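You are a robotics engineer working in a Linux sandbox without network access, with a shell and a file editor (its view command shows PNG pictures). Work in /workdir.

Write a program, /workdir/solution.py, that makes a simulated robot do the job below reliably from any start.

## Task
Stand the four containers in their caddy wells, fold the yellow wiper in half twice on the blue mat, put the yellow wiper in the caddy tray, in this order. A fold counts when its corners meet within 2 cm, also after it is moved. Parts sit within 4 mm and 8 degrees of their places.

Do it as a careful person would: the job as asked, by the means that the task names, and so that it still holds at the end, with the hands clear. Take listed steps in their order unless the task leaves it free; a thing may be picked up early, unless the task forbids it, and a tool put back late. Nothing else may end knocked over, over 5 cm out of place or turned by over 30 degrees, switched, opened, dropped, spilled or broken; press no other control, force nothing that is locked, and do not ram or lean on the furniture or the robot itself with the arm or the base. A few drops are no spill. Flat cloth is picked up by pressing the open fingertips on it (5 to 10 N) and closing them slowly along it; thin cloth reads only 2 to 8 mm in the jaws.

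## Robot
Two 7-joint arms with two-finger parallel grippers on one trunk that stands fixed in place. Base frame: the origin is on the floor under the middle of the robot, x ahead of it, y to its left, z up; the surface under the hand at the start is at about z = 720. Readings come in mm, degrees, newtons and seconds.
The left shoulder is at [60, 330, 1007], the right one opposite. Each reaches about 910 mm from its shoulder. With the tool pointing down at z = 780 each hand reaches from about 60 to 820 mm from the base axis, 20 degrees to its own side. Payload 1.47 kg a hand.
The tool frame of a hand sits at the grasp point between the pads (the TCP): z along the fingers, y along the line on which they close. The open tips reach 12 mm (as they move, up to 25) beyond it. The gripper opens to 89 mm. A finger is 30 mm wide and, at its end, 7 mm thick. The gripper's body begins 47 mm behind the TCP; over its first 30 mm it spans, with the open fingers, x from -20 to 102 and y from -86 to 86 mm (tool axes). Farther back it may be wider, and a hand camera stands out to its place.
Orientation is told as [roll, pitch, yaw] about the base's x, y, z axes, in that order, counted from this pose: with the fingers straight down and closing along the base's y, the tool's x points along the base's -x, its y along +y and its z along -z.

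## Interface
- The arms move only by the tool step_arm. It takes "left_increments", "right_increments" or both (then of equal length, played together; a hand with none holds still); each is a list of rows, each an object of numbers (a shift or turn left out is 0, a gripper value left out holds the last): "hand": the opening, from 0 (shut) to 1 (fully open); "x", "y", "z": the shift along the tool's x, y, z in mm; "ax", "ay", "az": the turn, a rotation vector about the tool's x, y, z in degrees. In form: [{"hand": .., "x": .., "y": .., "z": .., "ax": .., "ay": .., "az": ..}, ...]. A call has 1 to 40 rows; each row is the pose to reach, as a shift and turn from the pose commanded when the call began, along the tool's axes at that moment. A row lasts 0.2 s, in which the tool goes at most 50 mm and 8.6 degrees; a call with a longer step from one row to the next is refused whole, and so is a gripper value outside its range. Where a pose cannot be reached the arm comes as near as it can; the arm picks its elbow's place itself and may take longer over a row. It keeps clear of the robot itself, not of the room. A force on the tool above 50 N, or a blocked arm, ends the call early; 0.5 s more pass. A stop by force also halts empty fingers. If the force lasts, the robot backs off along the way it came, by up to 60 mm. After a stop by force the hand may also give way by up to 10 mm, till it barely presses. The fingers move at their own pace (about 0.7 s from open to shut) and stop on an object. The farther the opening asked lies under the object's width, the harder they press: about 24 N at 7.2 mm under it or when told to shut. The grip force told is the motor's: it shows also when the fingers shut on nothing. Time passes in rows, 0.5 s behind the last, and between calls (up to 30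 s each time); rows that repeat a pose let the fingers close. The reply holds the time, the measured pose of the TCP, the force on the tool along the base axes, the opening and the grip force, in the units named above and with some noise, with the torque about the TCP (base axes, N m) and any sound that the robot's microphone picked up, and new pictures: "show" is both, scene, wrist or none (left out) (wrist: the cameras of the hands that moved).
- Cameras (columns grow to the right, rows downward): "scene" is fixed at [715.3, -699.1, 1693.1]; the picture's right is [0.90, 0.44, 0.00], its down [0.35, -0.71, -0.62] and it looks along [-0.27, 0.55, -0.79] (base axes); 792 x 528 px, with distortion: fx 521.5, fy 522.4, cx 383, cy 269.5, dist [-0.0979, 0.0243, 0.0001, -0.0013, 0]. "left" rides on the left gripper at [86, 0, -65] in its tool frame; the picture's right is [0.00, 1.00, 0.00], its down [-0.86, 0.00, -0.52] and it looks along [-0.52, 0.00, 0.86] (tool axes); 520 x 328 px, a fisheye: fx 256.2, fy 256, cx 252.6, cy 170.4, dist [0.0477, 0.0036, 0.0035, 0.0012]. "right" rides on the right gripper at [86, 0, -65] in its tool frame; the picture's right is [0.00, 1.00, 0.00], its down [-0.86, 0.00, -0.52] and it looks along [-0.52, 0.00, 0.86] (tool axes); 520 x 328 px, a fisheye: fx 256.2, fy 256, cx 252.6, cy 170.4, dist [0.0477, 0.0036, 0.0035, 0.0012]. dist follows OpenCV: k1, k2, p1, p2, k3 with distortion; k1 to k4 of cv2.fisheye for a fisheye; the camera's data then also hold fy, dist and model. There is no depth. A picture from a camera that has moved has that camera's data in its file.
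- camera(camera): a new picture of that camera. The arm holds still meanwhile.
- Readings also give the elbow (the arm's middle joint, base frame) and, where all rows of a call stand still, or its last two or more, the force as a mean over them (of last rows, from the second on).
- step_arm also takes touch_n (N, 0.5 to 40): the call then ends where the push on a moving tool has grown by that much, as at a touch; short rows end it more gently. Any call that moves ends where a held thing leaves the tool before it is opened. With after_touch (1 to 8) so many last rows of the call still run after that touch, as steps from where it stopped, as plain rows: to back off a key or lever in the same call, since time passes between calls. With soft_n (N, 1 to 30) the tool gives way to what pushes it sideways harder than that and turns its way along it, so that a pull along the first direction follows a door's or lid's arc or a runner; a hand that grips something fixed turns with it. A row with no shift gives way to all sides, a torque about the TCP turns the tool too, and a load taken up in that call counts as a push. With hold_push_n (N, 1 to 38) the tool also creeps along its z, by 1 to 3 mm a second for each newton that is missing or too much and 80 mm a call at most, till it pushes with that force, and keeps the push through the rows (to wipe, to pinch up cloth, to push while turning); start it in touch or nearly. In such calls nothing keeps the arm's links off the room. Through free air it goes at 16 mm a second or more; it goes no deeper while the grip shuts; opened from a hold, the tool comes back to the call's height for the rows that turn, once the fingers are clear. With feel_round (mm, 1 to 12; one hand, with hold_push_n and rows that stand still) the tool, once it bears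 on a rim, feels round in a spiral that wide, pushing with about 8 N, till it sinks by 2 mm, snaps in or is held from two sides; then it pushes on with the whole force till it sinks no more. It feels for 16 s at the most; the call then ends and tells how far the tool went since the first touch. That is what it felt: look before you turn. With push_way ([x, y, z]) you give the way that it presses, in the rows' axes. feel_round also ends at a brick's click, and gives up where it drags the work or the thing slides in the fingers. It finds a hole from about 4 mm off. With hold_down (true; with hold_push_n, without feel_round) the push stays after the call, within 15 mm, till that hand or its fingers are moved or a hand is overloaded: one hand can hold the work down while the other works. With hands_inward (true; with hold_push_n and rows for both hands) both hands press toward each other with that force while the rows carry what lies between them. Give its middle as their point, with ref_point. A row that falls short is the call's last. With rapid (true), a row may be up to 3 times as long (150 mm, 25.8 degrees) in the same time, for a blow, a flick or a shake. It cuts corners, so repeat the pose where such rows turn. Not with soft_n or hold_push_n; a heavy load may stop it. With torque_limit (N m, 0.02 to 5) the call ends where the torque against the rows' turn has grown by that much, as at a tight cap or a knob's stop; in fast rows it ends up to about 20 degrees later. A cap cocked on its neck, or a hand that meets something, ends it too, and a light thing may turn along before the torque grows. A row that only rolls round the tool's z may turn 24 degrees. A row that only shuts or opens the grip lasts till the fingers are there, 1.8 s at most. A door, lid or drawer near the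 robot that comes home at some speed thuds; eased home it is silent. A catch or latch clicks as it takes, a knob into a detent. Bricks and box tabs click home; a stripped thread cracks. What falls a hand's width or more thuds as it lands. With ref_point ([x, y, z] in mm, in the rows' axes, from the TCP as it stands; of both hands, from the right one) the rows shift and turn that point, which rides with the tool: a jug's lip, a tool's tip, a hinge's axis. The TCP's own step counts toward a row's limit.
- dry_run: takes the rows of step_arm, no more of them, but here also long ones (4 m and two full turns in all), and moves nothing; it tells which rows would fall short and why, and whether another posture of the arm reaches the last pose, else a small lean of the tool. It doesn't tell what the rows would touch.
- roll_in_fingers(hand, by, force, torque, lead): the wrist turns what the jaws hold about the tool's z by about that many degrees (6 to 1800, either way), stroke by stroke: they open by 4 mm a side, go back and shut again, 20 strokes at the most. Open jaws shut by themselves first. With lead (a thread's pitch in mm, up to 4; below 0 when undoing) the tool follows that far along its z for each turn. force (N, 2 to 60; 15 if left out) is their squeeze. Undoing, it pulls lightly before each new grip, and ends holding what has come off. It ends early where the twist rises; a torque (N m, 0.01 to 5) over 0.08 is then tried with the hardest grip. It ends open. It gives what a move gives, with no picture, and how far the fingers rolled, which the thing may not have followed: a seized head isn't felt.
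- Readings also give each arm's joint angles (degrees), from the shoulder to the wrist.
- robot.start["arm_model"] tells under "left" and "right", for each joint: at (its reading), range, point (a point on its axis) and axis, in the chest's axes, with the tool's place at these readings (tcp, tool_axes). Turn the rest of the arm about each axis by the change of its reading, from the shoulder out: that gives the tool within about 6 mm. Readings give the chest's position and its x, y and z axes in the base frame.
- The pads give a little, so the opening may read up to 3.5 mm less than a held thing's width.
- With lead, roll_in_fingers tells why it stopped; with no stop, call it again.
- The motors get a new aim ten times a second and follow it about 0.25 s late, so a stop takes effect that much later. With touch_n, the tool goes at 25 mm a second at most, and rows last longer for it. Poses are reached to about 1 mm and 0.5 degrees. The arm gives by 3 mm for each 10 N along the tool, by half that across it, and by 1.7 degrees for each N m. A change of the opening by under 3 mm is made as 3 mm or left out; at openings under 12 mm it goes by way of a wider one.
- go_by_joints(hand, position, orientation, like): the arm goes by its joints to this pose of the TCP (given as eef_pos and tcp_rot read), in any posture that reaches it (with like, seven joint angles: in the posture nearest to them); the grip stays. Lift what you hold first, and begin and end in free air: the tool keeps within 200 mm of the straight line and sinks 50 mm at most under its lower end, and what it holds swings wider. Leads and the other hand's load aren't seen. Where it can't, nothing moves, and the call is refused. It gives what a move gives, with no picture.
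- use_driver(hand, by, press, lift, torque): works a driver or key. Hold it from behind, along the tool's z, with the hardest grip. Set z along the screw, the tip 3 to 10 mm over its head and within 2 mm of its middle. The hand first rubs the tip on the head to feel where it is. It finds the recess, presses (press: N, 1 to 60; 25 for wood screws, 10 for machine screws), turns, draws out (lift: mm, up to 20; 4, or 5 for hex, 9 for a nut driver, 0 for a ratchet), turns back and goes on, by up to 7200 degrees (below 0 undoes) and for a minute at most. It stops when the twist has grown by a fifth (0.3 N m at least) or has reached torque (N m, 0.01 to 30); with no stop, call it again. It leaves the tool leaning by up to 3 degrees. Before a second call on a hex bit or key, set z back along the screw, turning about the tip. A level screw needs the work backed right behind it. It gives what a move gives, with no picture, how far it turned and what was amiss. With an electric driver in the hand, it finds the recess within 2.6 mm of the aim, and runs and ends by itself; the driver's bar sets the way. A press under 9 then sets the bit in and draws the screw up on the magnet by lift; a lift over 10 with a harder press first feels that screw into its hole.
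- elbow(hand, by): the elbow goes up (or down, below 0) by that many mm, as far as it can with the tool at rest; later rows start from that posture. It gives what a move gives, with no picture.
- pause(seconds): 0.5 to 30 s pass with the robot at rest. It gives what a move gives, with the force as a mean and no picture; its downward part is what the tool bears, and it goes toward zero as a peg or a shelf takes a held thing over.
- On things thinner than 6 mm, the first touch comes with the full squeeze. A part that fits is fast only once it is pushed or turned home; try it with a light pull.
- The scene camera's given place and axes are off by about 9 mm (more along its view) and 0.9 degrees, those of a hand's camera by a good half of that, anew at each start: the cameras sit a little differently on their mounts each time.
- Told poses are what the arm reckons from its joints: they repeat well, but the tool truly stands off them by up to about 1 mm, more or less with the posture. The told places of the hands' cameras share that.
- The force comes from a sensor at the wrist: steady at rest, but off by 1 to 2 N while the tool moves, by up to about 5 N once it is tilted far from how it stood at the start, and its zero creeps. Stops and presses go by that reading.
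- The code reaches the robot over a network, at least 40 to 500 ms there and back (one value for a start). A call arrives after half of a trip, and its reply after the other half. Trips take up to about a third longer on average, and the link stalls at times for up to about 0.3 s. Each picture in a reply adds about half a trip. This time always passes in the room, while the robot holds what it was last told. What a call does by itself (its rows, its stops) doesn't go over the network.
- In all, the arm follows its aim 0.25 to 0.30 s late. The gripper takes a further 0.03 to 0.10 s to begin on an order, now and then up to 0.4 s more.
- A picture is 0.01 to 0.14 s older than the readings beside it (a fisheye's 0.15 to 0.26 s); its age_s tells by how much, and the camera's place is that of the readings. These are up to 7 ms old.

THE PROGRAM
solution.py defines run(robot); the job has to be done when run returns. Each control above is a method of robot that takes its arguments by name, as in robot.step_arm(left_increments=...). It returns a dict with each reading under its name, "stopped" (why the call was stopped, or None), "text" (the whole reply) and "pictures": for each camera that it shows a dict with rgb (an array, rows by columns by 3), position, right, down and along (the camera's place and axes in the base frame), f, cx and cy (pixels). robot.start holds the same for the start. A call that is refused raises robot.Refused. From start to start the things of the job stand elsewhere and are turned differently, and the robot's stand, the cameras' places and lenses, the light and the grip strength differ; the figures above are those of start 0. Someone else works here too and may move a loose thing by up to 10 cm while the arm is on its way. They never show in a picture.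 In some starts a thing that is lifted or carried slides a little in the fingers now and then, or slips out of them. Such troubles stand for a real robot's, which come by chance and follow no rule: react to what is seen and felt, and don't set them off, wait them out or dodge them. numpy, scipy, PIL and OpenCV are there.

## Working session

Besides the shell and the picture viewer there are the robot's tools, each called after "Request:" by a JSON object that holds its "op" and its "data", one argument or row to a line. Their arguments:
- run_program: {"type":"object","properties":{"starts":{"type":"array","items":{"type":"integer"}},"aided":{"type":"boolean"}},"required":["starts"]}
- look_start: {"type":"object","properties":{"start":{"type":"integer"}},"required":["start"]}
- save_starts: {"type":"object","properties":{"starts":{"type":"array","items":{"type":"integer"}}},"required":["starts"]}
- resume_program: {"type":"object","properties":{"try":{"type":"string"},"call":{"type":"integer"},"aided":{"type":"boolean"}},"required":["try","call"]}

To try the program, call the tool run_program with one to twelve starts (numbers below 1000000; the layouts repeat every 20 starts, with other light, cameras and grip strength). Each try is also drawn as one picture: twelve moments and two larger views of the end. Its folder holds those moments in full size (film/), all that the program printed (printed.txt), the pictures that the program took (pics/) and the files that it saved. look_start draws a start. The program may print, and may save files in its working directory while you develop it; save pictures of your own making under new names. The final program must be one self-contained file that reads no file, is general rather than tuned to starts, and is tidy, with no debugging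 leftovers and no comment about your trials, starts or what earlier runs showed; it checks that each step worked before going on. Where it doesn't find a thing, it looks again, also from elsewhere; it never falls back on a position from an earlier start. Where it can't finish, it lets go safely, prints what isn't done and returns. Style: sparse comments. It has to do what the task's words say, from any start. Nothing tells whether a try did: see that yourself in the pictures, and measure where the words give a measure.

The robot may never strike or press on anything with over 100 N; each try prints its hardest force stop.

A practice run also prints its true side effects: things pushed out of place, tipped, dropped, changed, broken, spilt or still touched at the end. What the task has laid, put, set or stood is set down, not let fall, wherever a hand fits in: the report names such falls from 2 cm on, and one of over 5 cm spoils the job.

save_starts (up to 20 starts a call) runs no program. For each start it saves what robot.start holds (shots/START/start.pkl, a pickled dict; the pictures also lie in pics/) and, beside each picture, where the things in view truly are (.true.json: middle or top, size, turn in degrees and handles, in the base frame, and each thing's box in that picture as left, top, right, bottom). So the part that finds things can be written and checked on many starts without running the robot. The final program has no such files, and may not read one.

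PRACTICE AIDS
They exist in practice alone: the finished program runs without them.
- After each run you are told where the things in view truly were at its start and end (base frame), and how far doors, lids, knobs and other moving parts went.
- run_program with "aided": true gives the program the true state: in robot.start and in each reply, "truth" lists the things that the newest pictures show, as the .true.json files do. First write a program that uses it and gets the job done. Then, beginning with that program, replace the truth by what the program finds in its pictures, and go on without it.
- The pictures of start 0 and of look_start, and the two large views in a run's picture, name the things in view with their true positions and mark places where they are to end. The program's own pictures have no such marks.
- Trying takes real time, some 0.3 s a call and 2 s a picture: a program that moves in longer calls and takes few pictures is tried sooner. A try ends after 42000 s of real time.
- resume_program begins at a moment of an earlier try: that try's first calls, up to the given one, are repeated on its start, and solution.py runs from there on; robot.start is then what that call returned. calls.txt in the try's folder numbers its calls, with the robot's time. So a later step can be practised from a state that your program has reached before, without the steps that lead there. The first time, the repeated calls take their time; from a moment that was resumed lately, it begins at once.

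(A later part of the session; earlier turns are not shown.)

View /workdir/dev/m.png

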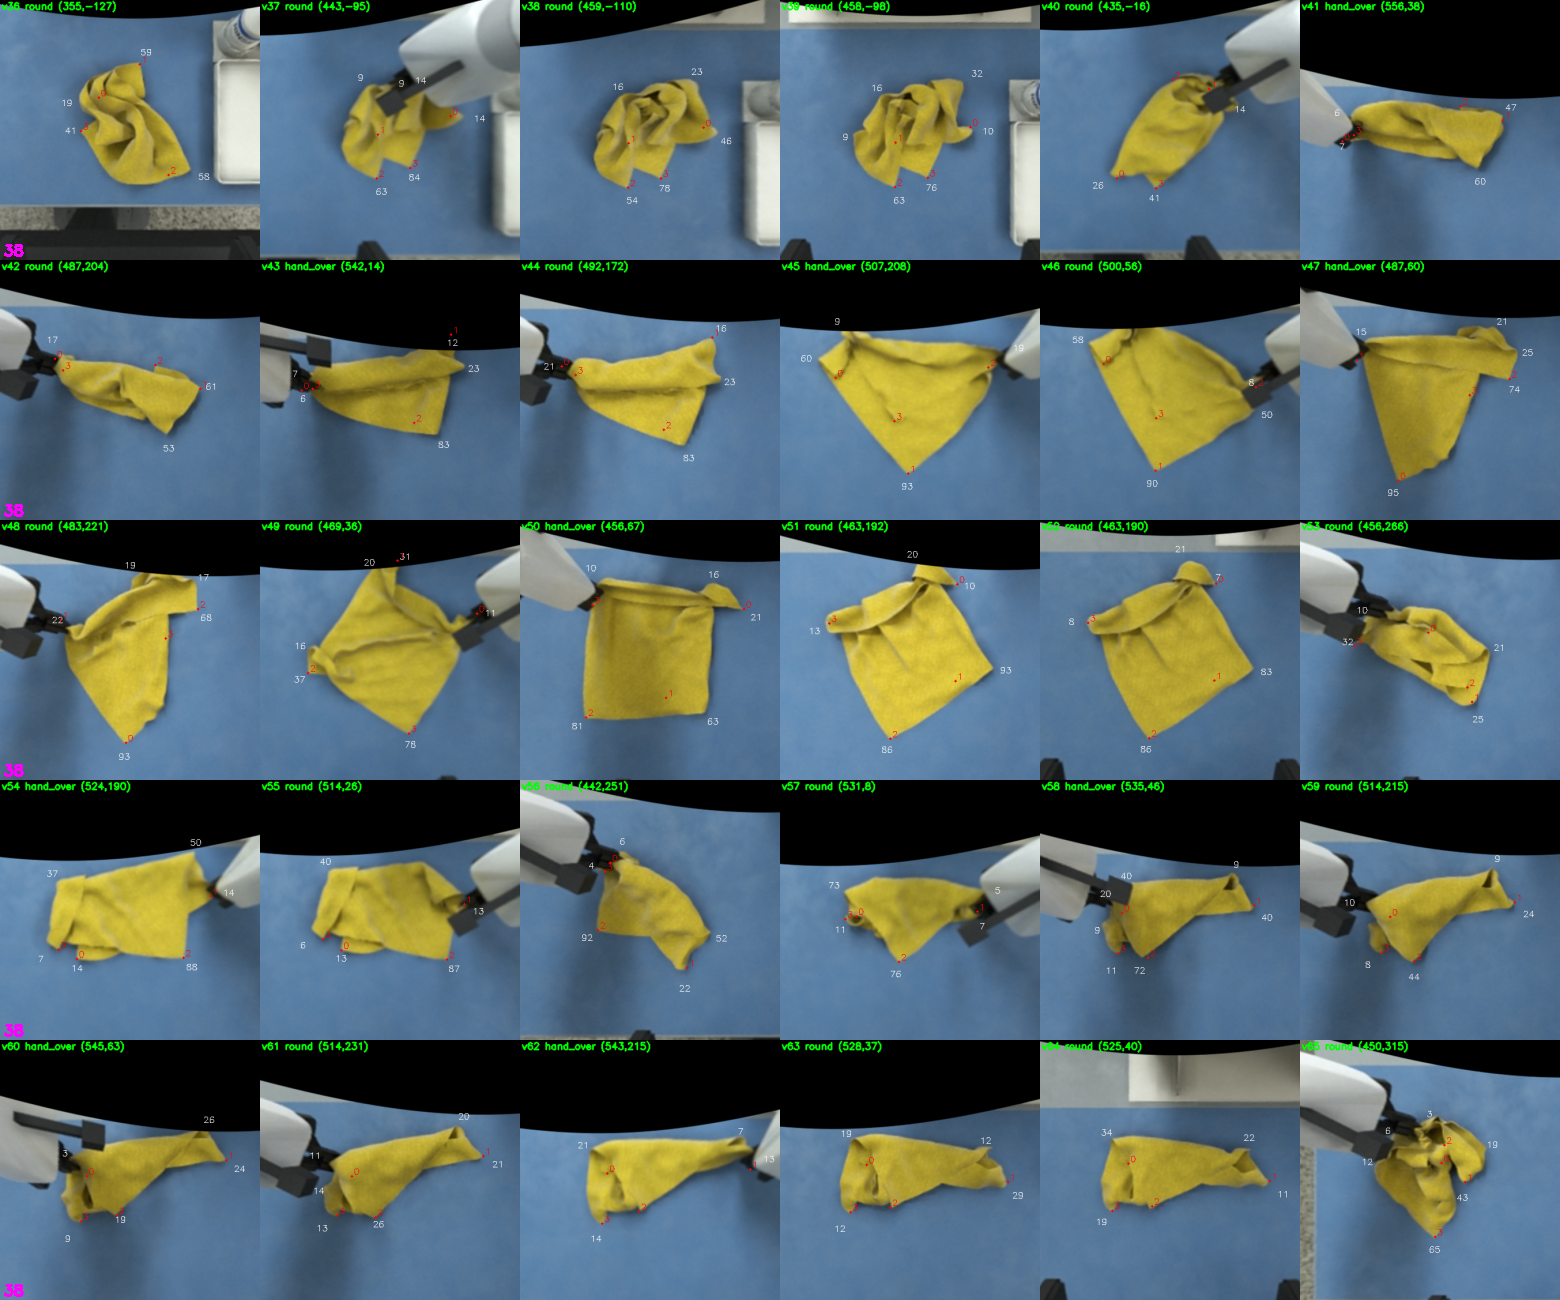

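```bash
cd /workdir; f=$(ls runs/108_*/solution.py | head -1); grep -n -B12 -A8 "rapid" $f | head -80; ls -d runs/108_*; ls runs/137_start38/pics | head -100 | tr '\n' ' '; grep -n "T hang\|HOLD\|stretch" runs/137_start38/log.txt | cut -c1-170
```

```text
1830-    return None if C is None else (turned(C[:, :2] - p.tip, -p.diagonal).T.round().astype(int).tolist(), round(true_gap()))
1831-def true_gap():
1832-    C = corners_true()
1833-    return norm(C[:, None] - C).max()
1834-def run(robot):
1835-    b = load_bench(robot, "/workdir/runs/022_start4/bench.pkl")
1836-    w = Wiper(b); arms = b.arms
1837-    peek("start")
1838-    for s in (1, 3, 8, 20):
1839-        robot.pause(seconds=s); peek("pause %d" % s)
1840-    for k in range(2):
1841-        rows = [{"z": z} for z in (-50., -100., -20., 0., -100., -20., 0., -100., 0., 0.)]
1842:        arms.send({h: rows for h in HANDS}, rapid=True); robot.pause(seconds=1); peek("shake")
1843-    p = w.pair()
1844-    back = p._replace(x=w.near_edge - 45, lean=-22, splay=10)
1845-    w.sweep([p, back, back._replace(height=120)]); peek("low")
1846-    w.sweep([back._replace(height=120), shifted(back, 110, height=150), shifted(back, 180, height=312)]); peek("wiped")
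runs/108_start4
000_left.json 000_left.png 000_right.json 000_right.png 000_scene.json 000_scene.png 006_left.json 006_left.png 007_right.json 007_right.png 009_left.json 009_left.png 010_right.json 010_right.png 015_left.json 015_left.png 016_right.json 016_right.png 021_right.json 021_right.png 024_right.json 024_right.png 029_right.json 029_right.png 031_right.json 031_right.png 035_right.json 035_right.png 037_right.json 037_right.png 046_right.json 046_right.png 048_right.json 048_right.png 053_right.json 053_right.png 055_right.json 055_right.png 059_right.json 059_right.png 061_right.json 061_right.png 073_left.json 073_left.png 075_left.json 075_left.png 080_left.json 080_left.png 083_left.json 083_left.png 094_right.json 094_right.png 096_right.json 096_right.png 101_right.json 101_right.png 104_right.json 104_right.png 107_right.json 107_right.png 110_right.json 110_right.png 118_right.json 118_right.png 121_right.json 121_right.png 125_right.json 125_right.png 128_right.json 128_right.png 131_right.json 131_right.png 134_right.json 134_right.png 142_right.json 142_right.png 144_right.json 144_right.png 162_scene.json 162_scene.png 168_left.json 168_left.png 175_right.json 175_right.png 177_right.json 177_right.png 194_scene.json 194_scene.png 200_left.json 200_left.png 216_scene.json 216_scene.png 224_right.json 224_right.png 229_right.json 229_right.png 251_scene.json 251_scene.png 258_right.json 258_right.png 60:  HOLD right [381.6 -62.6] -241.83 0.00 span 0 true (0, [31.0, 35.0])
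64:  T hang [[337,-107,947],[366,-10,936],[349,-4,886],[415,-79,878]] d [102,53,100,108,120,103] 0.14
74:  HOLD right [472.1 -20.8] 58.52 0.00 span 0 true (1, [64.0, 125.0])
78:  T hang [[413,29,778],[391,-27,1056],[428,10,1002],[408,-41,793]] d [284,75,216,72,225,264] 0.10
81:  HOLD left [338.5   8.8] 174.22 0.81 span 0 true (3, [4.0, 69.0])
84:  stretch 252.48 0.55 -0.60
85:  T hang [[431,227,978],[389,-35,1060],[437,18,1034],[403,208,1001]] d [278,76,196,41,216,250] 0.16
90:  HOLD right [410.4 140.7] -172.23 0.94 span 0 true (1, [99.0, 122.0])
94:  stretch 225.74 1.75 -0.55
95:  T hang [[413,213,988],[443,-54,1015],[460,0,920],[383,190,1030]] d [270,111,233,57,228,252] 0.17
101:  HOLD right [394.8 113.3] -157.70 1.23 span 0 true (2, [45.0, 195.0])
104:  stretch 273.44 0.40 -0.55
105:  T hang [[393,214,977],[416,88,821],[391,-39,1024],[397,120,912]] d [202,241,195,114,257,98] 0.14
111:  HOLD left [360.4  81.2] 164.22 1.30 span 0 true (1, [0.0, 91.0])
114:  stretch 260.54 2.00 -0.25
115:  T hang [[426,153,793],[381,228,1039],[386,-31,1023],[434,23,937]] d [261,260,112,194,297,235] 0.16
121:  HOLD right [322.2 229.5] 175.41 1.33 span 0 true (0, [1.0, 194.0])
126:  stretch 218.51 2.75 -0.30
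127:  T hang [[382,-49,1045],[393,205,1043],[473,93,826],[410,-3,800]] d [254,257,118,251,276,320] 0.15
131:  HOLD left [326.2   4.8] -169.30 1.19 span 0 true (3, [2.0, 202.0])
134:  stretch 241.83 1.00 -0.45
135:  T hang [[393,-64,1044],[422,89,861],[407,209,797],[379,219,1041]] d [240,137,246,283,368,226] 0.13
145:  HOLD left [561.  245.7] 24.84 0.00 span 0 true (3, [100.0, 137.0])
149:  T hang [[433,179,917],[366,155,804],[345,218,835],[346,235,944]] d [134,73,110,107,126,162] 0.14
154:  HOLD right [356.6 192.6] -156.28 0.65 span 0 true (1, [9.0, 35.0])
159:  stretch 250.46 0.50 -0.55
160:  T hang [[419,177,899],[390,-56,1051],[355,-3,995],[341,216,947]] d [280,85,225,100,214,295] 0.23
166:  HOLD left [443.4 102.3] 143.58 0.53 span 0 true (0, [9.0, 46.0])
171:  stretch 211.97 1.05 -0.40
172:  T hang [[363,191,1012],[393,-33,1051],[354,108,952],[364,211,973]] d [229,177,106,44,103,258] 0.25
178:  HOLD right [334.2 195.7] -170.42 0.62 span 0 true (1, [13.0, 163.0])
181:  stretch 208.29 1.20 0.10
182:  T hang [[378,187,1007],[385,-35,1035],[393,100,939],[406,218,973]] d [224,166,123,54,111,261] 0.19
186:  HOLD left [564.2 121.1] 62.70 0.74 span 0 true (0, [47.0, 48.0])
189:  stretch 231.17 1.25 -0.30
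190:  T hang [[382,178,1018],[393,-48,1036],[325,141,992],[377,212,962]] d [227,206,93,66,73,271] 0.20
195:  HOLD right [520.1  69.4] -115.93 0.24 span 0 true (1, [8.0, 197.0])
197:  stretch 242.72 1.25 0.05
198:  T hang [[382,182,1018],[388,-52,1029],[339,149,984],[421,180,919]] d [234,212,109,106,64,259] 0.16
206:  HOLD right [535.2  70.9] -111.49 0.21 span 0 true (1, [4.0, 212.0])
211:  stretch 242.06 1.00 -0.15
212:  T hang [[379,185,1017],[386,-55,1029],[358,146,976],[419,198,912]] d [240,210,103,113,60,281] 0.15
223:  HOLD left [574.6  29.4] -7.09 0.00 span 0 true (0, [92.0, 119.0])
225:  T hang [[383,181,936],[416,186,887],[375,148,1008],[393,290,838]] d [59,133,222,147,80,117] 0.12
```

```bash
cd /workdir; cat > dev/hs.py <<'E'
import sys,glob,cv2,numpy as np
# hs.py run : crops of the scene pictures around the yellow wiper
ims=[]
for r in sys.argv[1:]:
    for f in sorted(glob.glob('/workdir/runs/%s/pics/*_scene.png'%r),key=lambda f:int(f.split('/')[-1].split('_')[0]))[1:]:
        im=cv2.imread(f); h=cv2.cvtColor(im,cv2.COLOR_BGR2HSV)
        m=((h[...,0]>20)&(h[...,0]<35)&(h[...,1]>120)).astype(np.uint8); m=cv2.morphologyEx(m,cv2.MORPH_OPEN,np.ones((9,9),np.uint8))
        n,l,s,c=cv2.connectedComponentsWithStats(m)
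        if n<2: continue
        k=1+np.argmax(s[1:,4]-3*np.hypot(c[1:,0]-400,c[1:,1]-180)); x,y=c[k]
        cr=cv2.resize(cv2.getRectSubPix(im,(170,170),(x,y)),(260,260),interpolation=cv2.INTER_CUBIC)
        cv2.putText(cr,r.split('start')[-1]+' '+f.split('/')[-1][:-10],(3,14),0,.5,(0,0,255),1); ims.append(cr)
while len(ims)%6: ims.append(ims[0]*0)
cv2.imwrite('/workdir/dev/m.png',np.vstack([np.hstack(ims[i:i+6]) for i in range(0,len(ims),6)]))
E
python3 dev/hs.py 137_start38; tail -12 runs/108_start4/log.txt
```

```text
  T start [[392,241,1029],[392,-40,1028],[413,-28,767],[431,259,791]] d [281,262,289,242,376,384] 0.13
  T pause 1 [[392,241,1029],[392,-40,1028],[416,-28,767],[432,259,791]] d [281,262,288,242,376,384] 0.13
  T pause 3 [[392,241,1029],[392,-40,1028],[416,-29,767],[432,259,791]] d [281,262,289,242,377,384] 0.13
  T pause 8 [[392,241,1029],[392,-40,1028],[416,-29,767],[432,259,791]] d [281,262,289,242,377,384] 0.13
  T pause 20 [[392,241,1029],[392,-40,1028],[416,-29,767],[432,259,791]] d [281,262,289,242,377,384] 0.13
  T shake [[392,241,1029],[393,-40,1028],[415,-28,766],[430,260,791]] d [281,263,289,242,377,384] 0.14
  T shake [[392,241,1029],[393,-40,1028],[412,-28,766],[429,260,790]] d [281,263,289,243,377,385] 0.14
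  T low [[222,240,842],[223,-41,839],[226,-30,573],[243,256,595]] d [281,266,287,248,381,385] 0.13
  T wiped [[402,241,1035],[403,-41,1033],[384,-23,767],[396,248,784]] d [282,267,272,251,377,382] 0.14
```

View /workdir/dev/m.png

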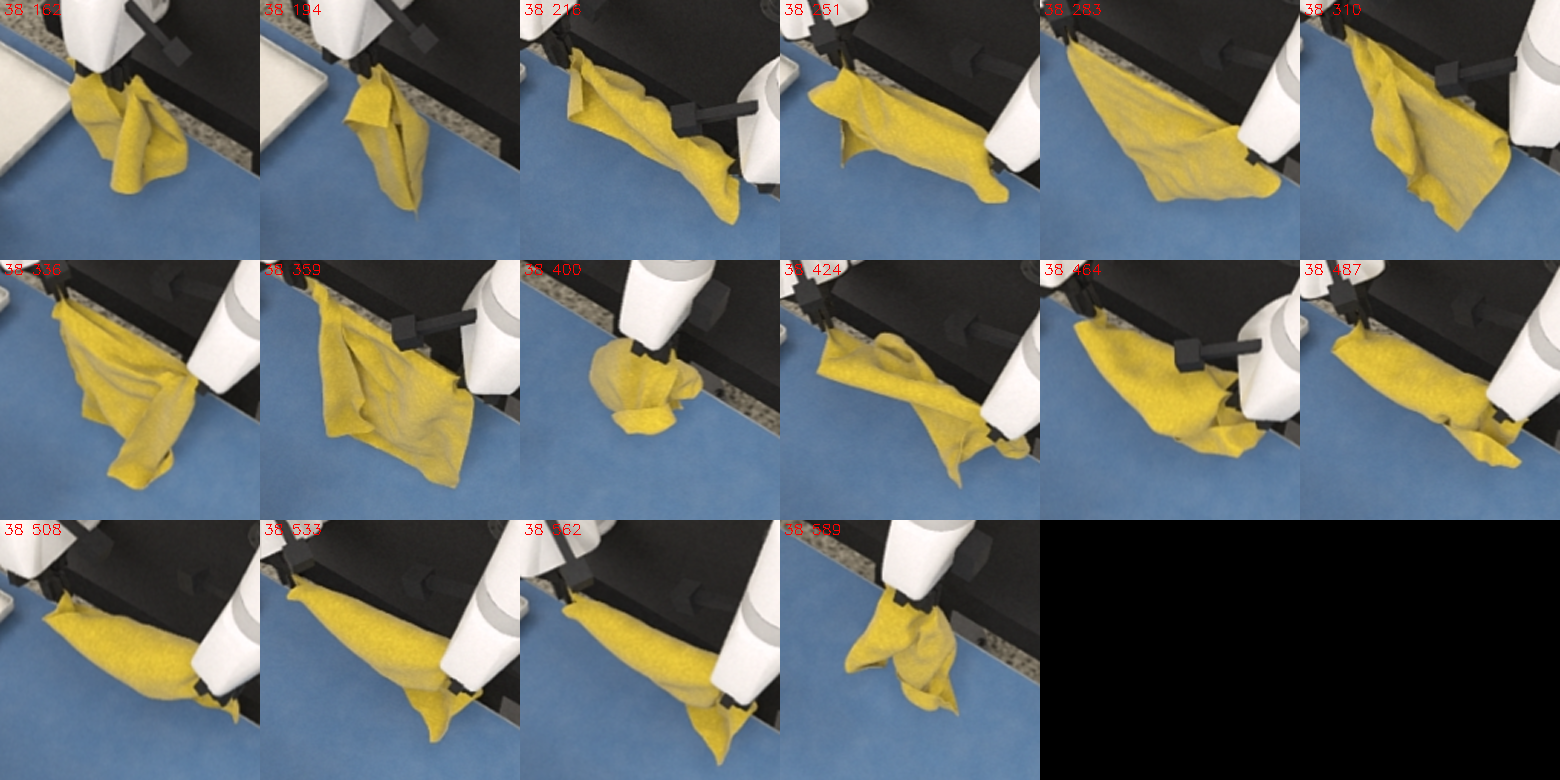

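```bash
cd /workdir; python3 dev/sum.py 127 | grep -v "^  [PM]" | cut -c1-520 | sed 's/strip flaw.*//' 
```

```text
== 4: seated 4 t243 near275
 | w4.3 | r q1.2 c2:2 w2.3 g282 | l q1.3 c1:2 w2.3 g252 | m290/280/266 w6.4,2.9 | m293/293/294 FLAT t423
 w2.3,2.3 
 | w2.9 | !(the wiper cannot be taken where it lies 552.50) | w3.2 | r q0.8 c1:4 w2.3 g282 | l q1.3 c0:1 w3.2 g237 | r q0.7 c2:24 w2.9 g380 | RESULT timeup
== 6: seated 4 t194 near225
 | w2.5 | l q1.3 c0:102 w3.2 g242 | r q0.9 c2:3 w2.9 g327 | l q1.3 c1:1 w2.2 g250 | r q1.2 c0:28 w10.8 g271 | m291/273/259 w2.9,2.5 | m290/290/290 FLAT t462
 w2.5,2.5 
 | RESULT timeup
== 9: <stopped in row 9 (right hand): the held thing left the tool; the commanded pose is now the measured on> !(the rinse bottle slipped ) seated 4 t204 near274
 | w2.3 | r q1.2 c0:2 w4.0 g264 | l q0.8 c3:2 w3.6 g248 | m291/274/281 w2.3,4.3 | m289/290/292 FLAT t388
 w2.3,2.3 
 | w5.6 | r q0.6 c3:45 w6.8 g258 | l q0.4 c0:63 w7.6 g258 | r q0.5 c3:21 w6.5 g261 | l q0.8 c0:3 w2.9 g280 | r q1.2 c2:3 w3.2 g385 | RESULT timeup
== 10: <stopped in row 8 (right hand): the held thing left the tool; the commanded pose is now the measured on> !(a move ended early (stopped in row 8 (right hand): the held ) <stopped in row 5 (right hand): the held thing left the tool; the commanded pose is now the measured on> !(a move ended early (stopped in row 5 (right hand): the held ) seated 4 t306 near274
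 | w8.1 | r q1.3 c2:2 w2.2 g315 | l q1.2 c1:2 w2.2 g239 | m289/263/250 w2.2,2.2 | m290/290/290 FLAT t474
 w2.2,2.2 
 | w2.2 | r q1.1 c0:2 w3.0 g350 | l q1.3 c1:0 w1.9 !(the wiper slipped out 666.30) | w8.1 | !(the wiper cannot be taken where it lies 725.60) | w6.7 | RESULT timeup
== 11: seated 4 t167 near224
 | w6.6 | r q0.8 c2:3 w2.4 g276 | l q1.3 c3:3 w2.4 g252 | r q1.2 c0:35 w3.5 g239 | l q1.3 c1:0 w2.4 g195 | r q1.2 c2:2 w2.4 g220 | l q1.3 c3:2 w2.4 g249 | r q1.0 c0:24 w3.5 g254 | l q1.1 c1:3 w2.4 g217 | r q1.3 c2:1 w2.4 g212 | l q1.3 c3:1 w2.4 g246 | r q0.9 c0:24 w3.1 g251 | l q1.2 c1:4 w6.3 g215 | RESULT timeup
== 12: seated 4 t260 near374
 | w4.7 | r q1.2 c1:2 w2.5 g284 | l q1.3 c0:2 w2.5 g251 | m291/284/275 FLAT t395
 w2.5,2.5 
 | w8.4 | !(the wiper cannot be taken where it lies 562.60) | w4.3 | !(the wiper cannot be taken where it lies 614.80) | w11.2 | !(the wiper cannot be taken where it lies 662.90) | w2.5 | !(the wiper cannot be taken where it lies 717.10) | w8.1 | RESULT timeup
== 13: <stopped in row 2 (left hand): the held thing left the tool; the commanded pose is now the measured one> !(the swab canister did not go into its well ) !(the swab canister is not in the fingers ) !(the swab canister is not in the fingers ) !(the swab canister is not in the fingers ) !(the swab canister cannot be taken where it lies ) !(the swab canister cannot be taken where it lies ) !(the swab canister is not in the fingers ) !(the swab canister is not in the fingers ) !(the swab canister cannot be taken w
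 RESULT False 381.70
== 14: seated 4 t226 near224
 | w2.6 | r q1.2 c1:2 w2.6 g355 | l q1.3 c0:1 w2.6 g256 | m290/284/282 FLAT t361
 w2.6,2.6 
 | w4.5 | l q1.3 c0:1 w2.6 g338 | r q0.9 c2:2 w2.6 g385 | l q1.1 c1:2 w2.6 g249 | m292/257/193 w6.1,5.8 | m293/290/292 FLAT t699
 w2.6,2.6 
 | RESULT timeup
== 15: seated 4 t191 near275
 | w3.2 | l q1.2 c0:3 w3.2 g298 | r q1.3 c1:2 w2.4 g239 | l q1.3 c2:3 w2.4 g241 | m288/247/222 w2.4,8.0 | m291/290/290 FLAT t394
 w2.4,2.4 
 | w6.9 | r q1.1 c3:26 w6.9 g253 | l q0.3 c0:4 w5.6 g264 | l q0.2 c1:60 w8.8 g253 | r q0.8 c2:3 w5.2 g263 | l q0.3 c0:1 w4.1 g257 | l q0.7 c1:101 w9.9 g307 | RESULT timeup
== 16: seated 4 t231 near224
 | w10.8 | r q1.3 c1:2 w2.3 g310 | l q1.3 c0:2 w2.8 g247 | m290/282/275 FLAT t370
 w2.3,2.3 
 | w5.3 | r q0.9 c3:145 w5.5 g233 | l q0.9 c2:2 w2.8 g281 | r q0.9 c0:2 w4.4 g257 | l q0.1 c2:8 w3.9 g248 | l q0.1 c2:6 w3.7 g251 | RESULT timeup
== 18: seated 4 t224 near224
 | w6.0 | !(the wiper cannot be taken where it lies 266.10) | w6.8 | !(the wiper cannot be taken where it lies 323.30) | w4.1 | r q1.0 c2:1 w2.4 g247 | l q1.2 c1:2 w1.2 <stopped in row 13 (left hand): the held thing left the tool; the commanded pose is now the measured on> !(the wiper slipped out 462.60) | w7.7 | l q0.8 c3:48 w8.8 g194 | r q1.3 c0:0 w2.7 g249 | m287/262/168 w3.2,2.4 | w0.0 | w2.7 | RESULT timeup
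== 19: <stopped in row 2 (left hand): the held thing left the tool; the commanded pose is now the measured one> !(a move ended early (stopped in row 2 (left hand): the held t) <stopped in row 10 (right hand): the held thing left the tool; the commanded pose is now the measured o> !(a move ended early (stopped in row 10 (right hand): the held) !(the lens fluid vial slipped ) !(the lens fluid vial cannot be taken where it lies ) <stopped in row 12 (right hand): the held thing left the tool; the commanded pose is now 
 | w3.7 | l q1.2 c2:4 w2.5 g252 | r q1.2 c1:2 w2.5 g249 | m289/279/267 w2.5,2.5 | m290/290/292 FLAT t654
 w2.5,5.3 
 | RESULT timeup
```

```bash
cd /workdir; diff <(sed -n '/^class Spreading/,/^class Folding/p' dev/src_127/p4_cloth.py) <(sed -n '/^class Spreading/,/^class Folding/p' src/p4_cloth.py)
```

```text
12c12
<         self.misses = 0
---
>         self.passes = 0
26c26
<         spot = hold.tip - (hold.depth + 6 * self.misses) * heading(hold.out)
---
>         spot = hold.tip - hold.depth * heading(hold.out)
28c28
<         return (pose for pose in poses if self.wiper.can_touch(hand, pose))
---
>         return (pose for pose in poses if self.wiper.can_touch(hand, pose) and self.has_room(hand, pose))
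30,31c30,38
<     def first_grip(self, outline, near):
<         """A grip on a side of the wiper, some way from this point."""
---
>     def has_room(self, hand, pose):
>         if not self.holding:
>             return True
>         held = self.arms.pose(OTHER[hand])
>         span = np.subtract(pose[:2], held[:2])
>         return norm(span) > 145 and SIDE[hand] * span[1] > 0 and hands_apart({hand: pose, OTHER[hand]: held})
> 
>     def first_holds(self, outline, near):
>         """Hands and holds, first those well inside a side of the wiper and some way from this point."""
33,34c40
<         return next(((hand, 0.0, pose) for hold in holds for hand in HANDS[::1 if hold.tip[1] > 0 else -1]
<                      for pose in self.grips(hand, hold)), None)
---
>         return [(hand, hold._replace(depth=1.7 * hold.depth)) for hold in holds for hand in HANDS[::1 if hold.tip[1] > 0 else -1]]
36,38c42,44
<     def next_grip(self, outline, anchor):
<         """The free hand's grip on what is most likely the corner next to the one that is held."""
<         hand, held = OTHER[anchor], self.arms.pose(anchor)
---
>     def next_holds(self, outline, anchor):
>         """The free hand and its holds, first the one that is most likely the corner next to the held one."""
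>         held = self.arms.pose(anchor)[:2]
41c47
<             distance = norm(hold.tip - held[:2])
---
>             distance = norm(hold.tip - held)
44,54c50,56
<         for hold in sorted(self.holds(outline), key=worth, reverse=True):
<             for pose in self.grips(hand, hold):
<                 span = np.subtract(pose[:2], held[:2])
<                 if norm(span) > 145 and SIDE[hand] * span[1] > 0 and hands_apart({hand: pose, anchor: held}):
<                     note("  HOLD", hand, hold.tip, hold.out, float(hold.belief), "span", norm(span), "true", nearest_true(hold.tip))  #D
<                     return hand, hold.belief, pose
<         return None
< 
<     def take(self, grip):
<         """Tells whether the fingers have gathered cloth."""
<         if grip is None or self.misses > 2:
---
>         return [(OTHER[anchor], hold) for hold in sorted(self.holds(outline), key=worth, reverse=True)]
> 
>     def take(self, options):
>         """Take the first hold within reach. Farther from the edge, the fingers get only the top one of several layers."""
>         wiper = self.wiper
>         hand, hold = next(((h, hold) for h, hold in options if any(self.grips(h, hold))), (None, None))
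>         if hand is None:
56c58
<         hand, belief, pose = grip
---
>         note("  HOLD", hand, hold.tip, hold.out, float(hold.belief), "span", 0, "true", nearest_true(hold.tip))  #D
59,65c61,74
<         self.wiper.reach_down({hand: pose}, PINCH_OPENING, 840 if self.holding else TRAVEL_Z)
<         self.wiper.press([hand], 7)
<         if not self.wiper.held(hand):
<             self.misses += 1
<             self.wiper.release([hand], PINCH_OPENING)
<             return False
<         self.misses = 0
---
>         pose = next(self.grips(hand, hold))
>         wiper.reach_down({hand: pose}, PINCH_OPENING, 840 if self.holding else TRAVEL_Z)
>         wiper.press([hand], 7)
>         for depth in (hold.depth + 5, 46 if hold.depth < 30 else 24):
>             deeper = Pose(*(hold.tip - depth * heading(hold.out)), *pose[2:])
>             if wiper.reads([hand], ONE_LAYER) or not (wiper.can_touch(hand, deeper) and self.has_room(hand, deeper)):
>                 break
>             wiper.unpinch([hand])
>             self.arms.go({hand: deeper._replace(z=785)}, opening=PINCH_OPENING)
>             self.arms.go({hand: deeper}, speed=90)
>             wiper.press([hand], 7)
>         if not wiper.held(hand):
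>             raise Trouble("the fingers gathered no cloth")
>         belief = (hold.belief + 0.2) * (1 if wiper.reads([hand], ONE_LAYER) else 0.4)
67d75
<         return True
180a189,191
>             self.passes += 1
>             if self.passes > 6:
>                 raise Trouble("a pleat does not come out")
182c193
<             grip = self.next_grip(self.look_beside(anchor), anchor)
---
>             self.take(self.next_holds(self.look_beside(anchor), anchor))
184c195
<             outline = self.wiper.look()
---
>             outline, self.passes = self.wiper.look(), 0
189,192c200,201
<             grip = self.first_grip(outline, self.chance.choice(outline.points) if near is None else near)
<         if self.take(grip):
<             self.hand_over()
<         return None
---
>             self.take(self.first_holds(outline, self.chance.choice(outline.points) if near is None else near))
>         return self.hand_over()
196c205
<         self.holding, self.misses = {}, 0
---
>         self.holding = {}
205c214
<                 self.holding, self.misses = {}, 0
---
>                 self.holding = {}
```

```bash
cd /workdir; for r in 111 112 113 114 115 116 123; do echo "#### $r"; python3 dev/sum.py $r 2>/dev/null | grep "^ |" | cut -c1-400 | sed 's/<[^>]*>//g'; done
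```

```text
#### 111
#### 112
 | w1.9,2.9 g268 | w1.6,2.9 g254 m288/277/271 FLAT t293
 | w2.3,3.2 | w3.2,3.2 g286 | w2.9,2.3 g257 |  !(a move ended early (out of reach) 441.50)  | w2.0,3.2 g189 | w2.3,2.3 g250 | w6.8,2.9 | w4.8,3.2 g315 | w2.0,3.2 g241 !(the wiper does not lie 
 | w2.3,3.3 | w2.3,2.6 g339 | w2.3,3.3 g255 | w2.3,2.3 g271 m293/287/285 FLAT t427
 | w2.4,3.2 | w3.6 | w11.2,2.8 | w2.4,2.4 g250 | w1.2,2.4 w5.6 | w2.4,2.4 g253 m290/285/279 FLAT t469
 | w2.3,4.0 | w5.2,4.3 g220 | w2.3,2.0 g241 | w4.0,4.9 | w4.9,4.3 g273 m291/287/282 FLAT t401
 | w6.5,3.1 | w3.7 | w3.7,1.6 g233 | w2.8,2.5 g241 | w2.5,3.1 | w3.1,2.5 g257 m288/289/288 FLAT t477
#### 113
#### 114
#### 115
 | w5.3,3.3 | w8.9,2.3 g197 | w9.6,2.3 | w7.3,2.6 | w7.6,5.9 g242 | w6.9,2.3 | w2.3,9.6 | w7.6,2.3 g199 | w2.3,2.3 g256 m295/283/277 FLAT t695
 | w8.0,8.3 | w7.7,9.3 | w7.0 | w11.5,2.6 | w6.7,2.6 | w3.8,9.6 | w3.2,2.9 g251 | w2.6,2.6 g254 m289/288/286 FLAT t523
 | w2.3,2.9 g202 | w2.3,9.6 | w2.3,5.6 g254 | w2.3,2.3 g263 | w4.8,2.9 g269 m287/224/196 | w0.0,2.9 w6.4 | w6.0,2.9 g205 | w0.0,2.9 w7.2 | w3.2,8.5 | w6.0,6.8 g244 !(the wiper does not lie flat 738.60) RESULT False 749.40
 | w5.9,3.1 | w6.8,6.8  !(the wiper slipped out 292.90) | w5.3 | w8.1 | w5.3,2.8 | w9.3 | w4.3,5.3 | w10.5 | w4.3,6.5 | w5.6,8.1 !(the wiper does not lie flat 558.40) RESULT False 570.70
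 | w2.4,2.7 g205 | w2.4,2.4 g257 m292/287/286 FLAT t330
 | w2.3,3.3 |  !(a move ended early (out of reach) 294.50) | w3.3,7.6 g251 | w2.3,9.9 | w3.3,2.3 g193 | w4.3,7.3 | w6.3,0.0 w6.9 | w2.6,3.6 g204 | w5.9,8.2 | w2.3,3.6 g238 !(the wiper does not lie flat 584.70) RESULT False 591.70
 | w2.4,3.2 | w7.6,2.4 | w3.2,3.2 g247 | w8.4,2.4 | w3.6,2.4 g297 | w8.0,2.4 | w1.6,3.6 g281 | w8.8,3.6 | w3.2,2.8 g277 | w3.2 !(the wiper does not lie flat 648.40) RESULT False 654.70
 | w8.4,3.1 | w2.5,6.8 g283 | w2.5,2.5 g308 m289/201/159 | w2.5,2.8 g257 m292/280/274 FLAT t419
 | w2.2,3.3 g208 | w3.3,0.0 w4.8 | w10.4,5.9 | w4.8,6.7 g249 m292/205/154 | w3.3,0.0 w2.2 g255 | w0.0,5.2 w5.5 | w5.5,6.7 | w5.5,6.3 g251 m290/290/240 | w5.5,5.5 | w5.5,2.2 g319 !(the wiper does not lie flat 624.90) RESULT False 633.50
 | w6.1,4.8 | w6.4 | w2.6,1.9 g319 | w2.6,10.9 | w2.9,2.6 g282 | w2.6,2.6 g262 m293/284/280 FLAT t430
#### 116
 | w2.6 | r q1.2 c1:1 w2.3 g309 | l q1.3 c0:2 w2.6 g244 m292/276/265 | r q1.1 c3:4 w2.3 g241 m288/245/171 | l q1.3 c2:3  !(a move ended early (out of reach) 549.90) | m288/236/150 w8.9 | r q0.5 c3:9 w9.9 g310 | l q1.3 c0:3 w2.3 g245 | r q1.3 c1:1 <right hand : row 2 (row 2: the arm would meet th
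 | w2.9 | l q0.8 c1:3 w2.6 g298 | r q1.3 c3:4 w2.6 g281 | l q1.3 c2:3 w3.5 g238 | r q1.2 c1:2  !(a move ended early (out of reach) 398.20) | w6.7 | r q0.5 c0:4 w3.2 g328 | l q0.5 c1:7 w2.6 g247 m289/272/198 | r q0.9 c3:4 w2.6 g388 | l q1.3 c2:2 w2.6 g243 m291/273/258 !(the wiper does not lie fla
 | w2.3 | l q1.3 c1:2 w2.3 g347 | r q1.3 c0:2 w2.3 g247 m293/272/257 | l q1.2 c3:3  !(a move ended early (out of reach) 450.20) | m294/272/253 w2.3 | r q1.2 c3:15 w8.5 g235 | l q1.3 c1:1 w2.3 g318 | r q1.3 c0:3 w2.3 g239 m292/278/265 | l q1.3 c3:1 w2.3 g239 | <right hand : row 4 (row 4: the arm 
 | w8.4 | r q1.0 c3:12 w4.3 g206 | l q0.2 c0:54 w4.7 g247 m287/158/60 | l q1.3 c1:2 w2.5 g283 | r q0.5 c0:4 w2.5 g235 | r q0.9 c3:2 w2.5 g369 | l q0.2 c1:82 w6.5 g289 | l q1.0 c2:3 w4.7 g250 | r q0.5 c1:8  !(a move ended early (out of reach) 676.40) | w2.8 !(the wiper does not lie flat 729.70) R
 | w2.6 | l q0.8 c1:128 w11.6 g248 m290/148/20 | r q0.9 c2:4 w2.3 g309 | l q1.3 c0:2 w3.3 g379 | r q1.3 c1:3 w2.3 g252 m294/254/168 | l q1.3 c2:2  !(a move ended early (out of reach) 428.80) | m292/241/174 w5.6 | r q1.2 c1:1 w2.3 g359 | l q1.3 c0:3 w2.6 g244 m290/235/196 | r q1.2 c3:1 w2.3 g242 
 | w2.3 | r q1.0 c0:3  !(a move ended early (out of reach) 245.90) | w3.6 | !(the wiper cannot be taken where it lies 307.10) | w3.2 | r q0.5 c0:5 w7.6 g241 | l q1.3 c1:1 w2.3 g259 m296/286/284 | m295/289/287 FLAT t446
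 | w7.1 | r q1.3 c1:1 w2.5 g375 | l q1.3 c0:3 w2.5 g253 m293/280/272 | m293/283/278 FLAT t388
 | w10.7 | r q1.1 c2:1 w3.0 g316 | l q0.6 c0:9 w3.3 g390 | !(the wiper cannot be taken where it lies 347.60) | w5.2 | r q0.0 c2:23 w5.2 g244 | l q0.1 c1:3 w7.0 g298 | !(the wiper cannot be taken where it lies 497.10) | w7.0 | !(the wiper cannot be taken where it lies 557.50) !(the wiper does not lie flat 565.20) RESULT False 566.00
 | w2.6 | r q1.2 c1:1 w2.6 g345 | l q1.3 c0:0 w3.2 g252 m294/283/285 | m294/284/284 FLAT t360
 | w5.3 | l q1.3 c2:2 w2.8 g315 | r q1.3 c3:3 w2.5 g247 m296/273/251 | l q1.3 c0:2  !(a move ended early (out of reach) 437.10) | m295/274/252 w2.5 | r q0.8 c3:7 w2.5 g359 | l q1.3 c2:0 w3.1 g243 <stopped in row 13 (left hand): the arm was blocked (arm near the other arm); the commanded pose is 
#### 123
 | w2.6 | r q1.3 c1:1 w0.0 | r q1.2 c1:3 w0.0 | r q1.2 c1:4 w2.3 g319 | l q0.9 c3:5 w0.0 | l q0.9 c3:1 w2.0 g387 | !(the wiper cannot be taken where it lies 476.00) !(the wiper does not lie flat 489.90) | w6.3 | r q1.1 c1:4 w1.7 g223 | l q1.1 c2:1 w2.0 g281 m291/287/286 | m292/289/288 FLAT t635
 | w1.9 | l q1.3 c1:2 w0.0 | l q1.3 c0:3 w2.6 g315 | r q1.2 c1:3 w0.0 | r q1.3 c1:2 w0.0 | r q1.2 c1:5 w2.6 g253 | l q1.3 c2:3 w1.9 g238 !(the wiper does not lie flat 431.00) | m289/255/224 w0.0 | m288/258/233 w5.8 | l q1.3 c2:2 w0.0 | l q1.0 c2:2 w1.9 g377 | r q0.8 c1:1 w1.6 g264 m295/284/280 | m294/284/279 FLAT t636
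 | w1.2  !(a move ended early (stopped in row 15 (right hand): the held) | w3.6 | l q0.6 c1:104 w6.4 g264 m293/212/48 | r q0.8 c3:3 w0.0 | r q0.9 c3:2 w0.0 | r q0.8 c3:4 w2.3 g317 | l q1.2 c2:2 w2.0 g251 !(the wiper does not lie flat 559.10) | w2.0 | r q1.2 c2:3 w2.0 g340 | l q1.3 c3:2 w0.0 | l 
 | w3.1 | r q0.4 c2:5 w1.9 g265 | l q1.3 c3:3 w0.0 | l q1.0 c3:4 w8.4 g237 m291/265/247 | r q0.9 c1:0 w0.0 | r q0.8 c1:4 w0.0 | r q0.8 c1:2 w2.5 g375 !(the wiper does not lie flat 421.50) | w2.5 | r q1.1 c1:2 w0.0 | r q1.2 c1:2 w0.0 | r q1.2 c1:4 w2.5 g318 | l q1.3 c2:2 w1.9 g251 m291/243/243 | r q1.3 c3:1 w0.0 | r q1.2 c3:2 w0.0 !(the wiper does not lie flat 625.70) RESULT False 639.40
 | w2.4 | l q1.3 c1:2 w0.0 | l q1.3 c1:1 w0.0 | l q1.2 c1:2 w2.4 g338 | r q0.9 c0:2 w2.4 g250 | l q1.3 c3:2 w0.0 | l q1.2 c3:2 w0.0 !(the wiper does not lie flat 530.30) | w2.7 | r q1.0 c0:3 w2.1 g300 | l q1.2 c1:3 w0.0 | l q1.3 c1:2 w0.0 | l q1.2 c1:2 w1.5 g251 m294/276/268 | m293/280/275 FLAT t716
 | w2.0 | l q1.3 c0:2 w2.0 g318 | r q1.2 c1:3 w0.0 | r q1.2 c1:1 w0.0 | r q1.2 c1:2 w2.3 g253 | l q1.3 c2:3 w2.3 g252 m289/240/197 | r q1.1 c3:1 w0.0 !(the wiper does not lie flat 451.50) | w2.3 | r q1.3 c0:2 w2.0 g347 | l q1.2 c3:1 w0.0 | l q1.2 c3:3 w1.7  !(the wiper slipped out 575.80) | w6.9
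 | w1.6 | r q0.5 c0:7 w2.8 g310 | l q1.1 c2:4 w2.4 g299 | r q1.3 c3:1 w0.0 | r q1.3 c3:2 w0.0 | r q1.2 c3:6 w2.4 g251 | l q1.2 c0:1 w2.0 g252 m291/237/203 !(the wiper does not lie flat 547.80) | m294/273/250 FLAT t565
 | w2.0 | r q1.1 c0:2   |  r q1.1 c0:2 <right hand : row 5 (row 5: the arm would meet th
 | w1.9 | l q1.3 c0:3 w1.9 g327 | r q1.3 c1:2 w0.0 | r q1.2 c1:4 w2.5 g276 m291/239/197 | l q1.3 c2:3 w1.9 g264 | r q1.3 c3:3 w0.0 | r q1.1 c3:4 w1.9 g280 m293/263/257  !(a move ended early (stopped in row 4 (right hand): the held ) !(the wiper does not lie flat 485.00) | m292/264/258 w1.6 | r q
 | w6.7 | r q0.0 c2:3 w9.6 g265 | l q0.6 c3:6 w1.1 !(the wiper slipped out 316.20) | w6.7 | r q0.9 c1:2 w1.5 g261 | l q1.3 c0:3 w2.2 g274 m293/285/280 | m292/286/285 FLAT t476
 | w2.6 | r q0.2 c1:4 w8.3 g356 | l q1.2 c0:1 w2.6 g259 m293/276/273 | m293/279/281 FLAT t356
 | w2.6 | r q0.8 c0:71 w2.6 g279 m295/286/258 | m296/285/281 FLAT t571
 | w1.6 | l q1.2 c1:1 w0.0 | l q1.2 c1:2 w0.0 | l q1.1 c1:4 w2.5 g355 | r q1.3 c2:2 w2.5 g251 m290/284/282 | m292/286/286 FLAT t432
 | w8.1 | r q0.8 c2:2 w1.9 g296 m292/289/262 | m294/289/268 FLAT t678
```

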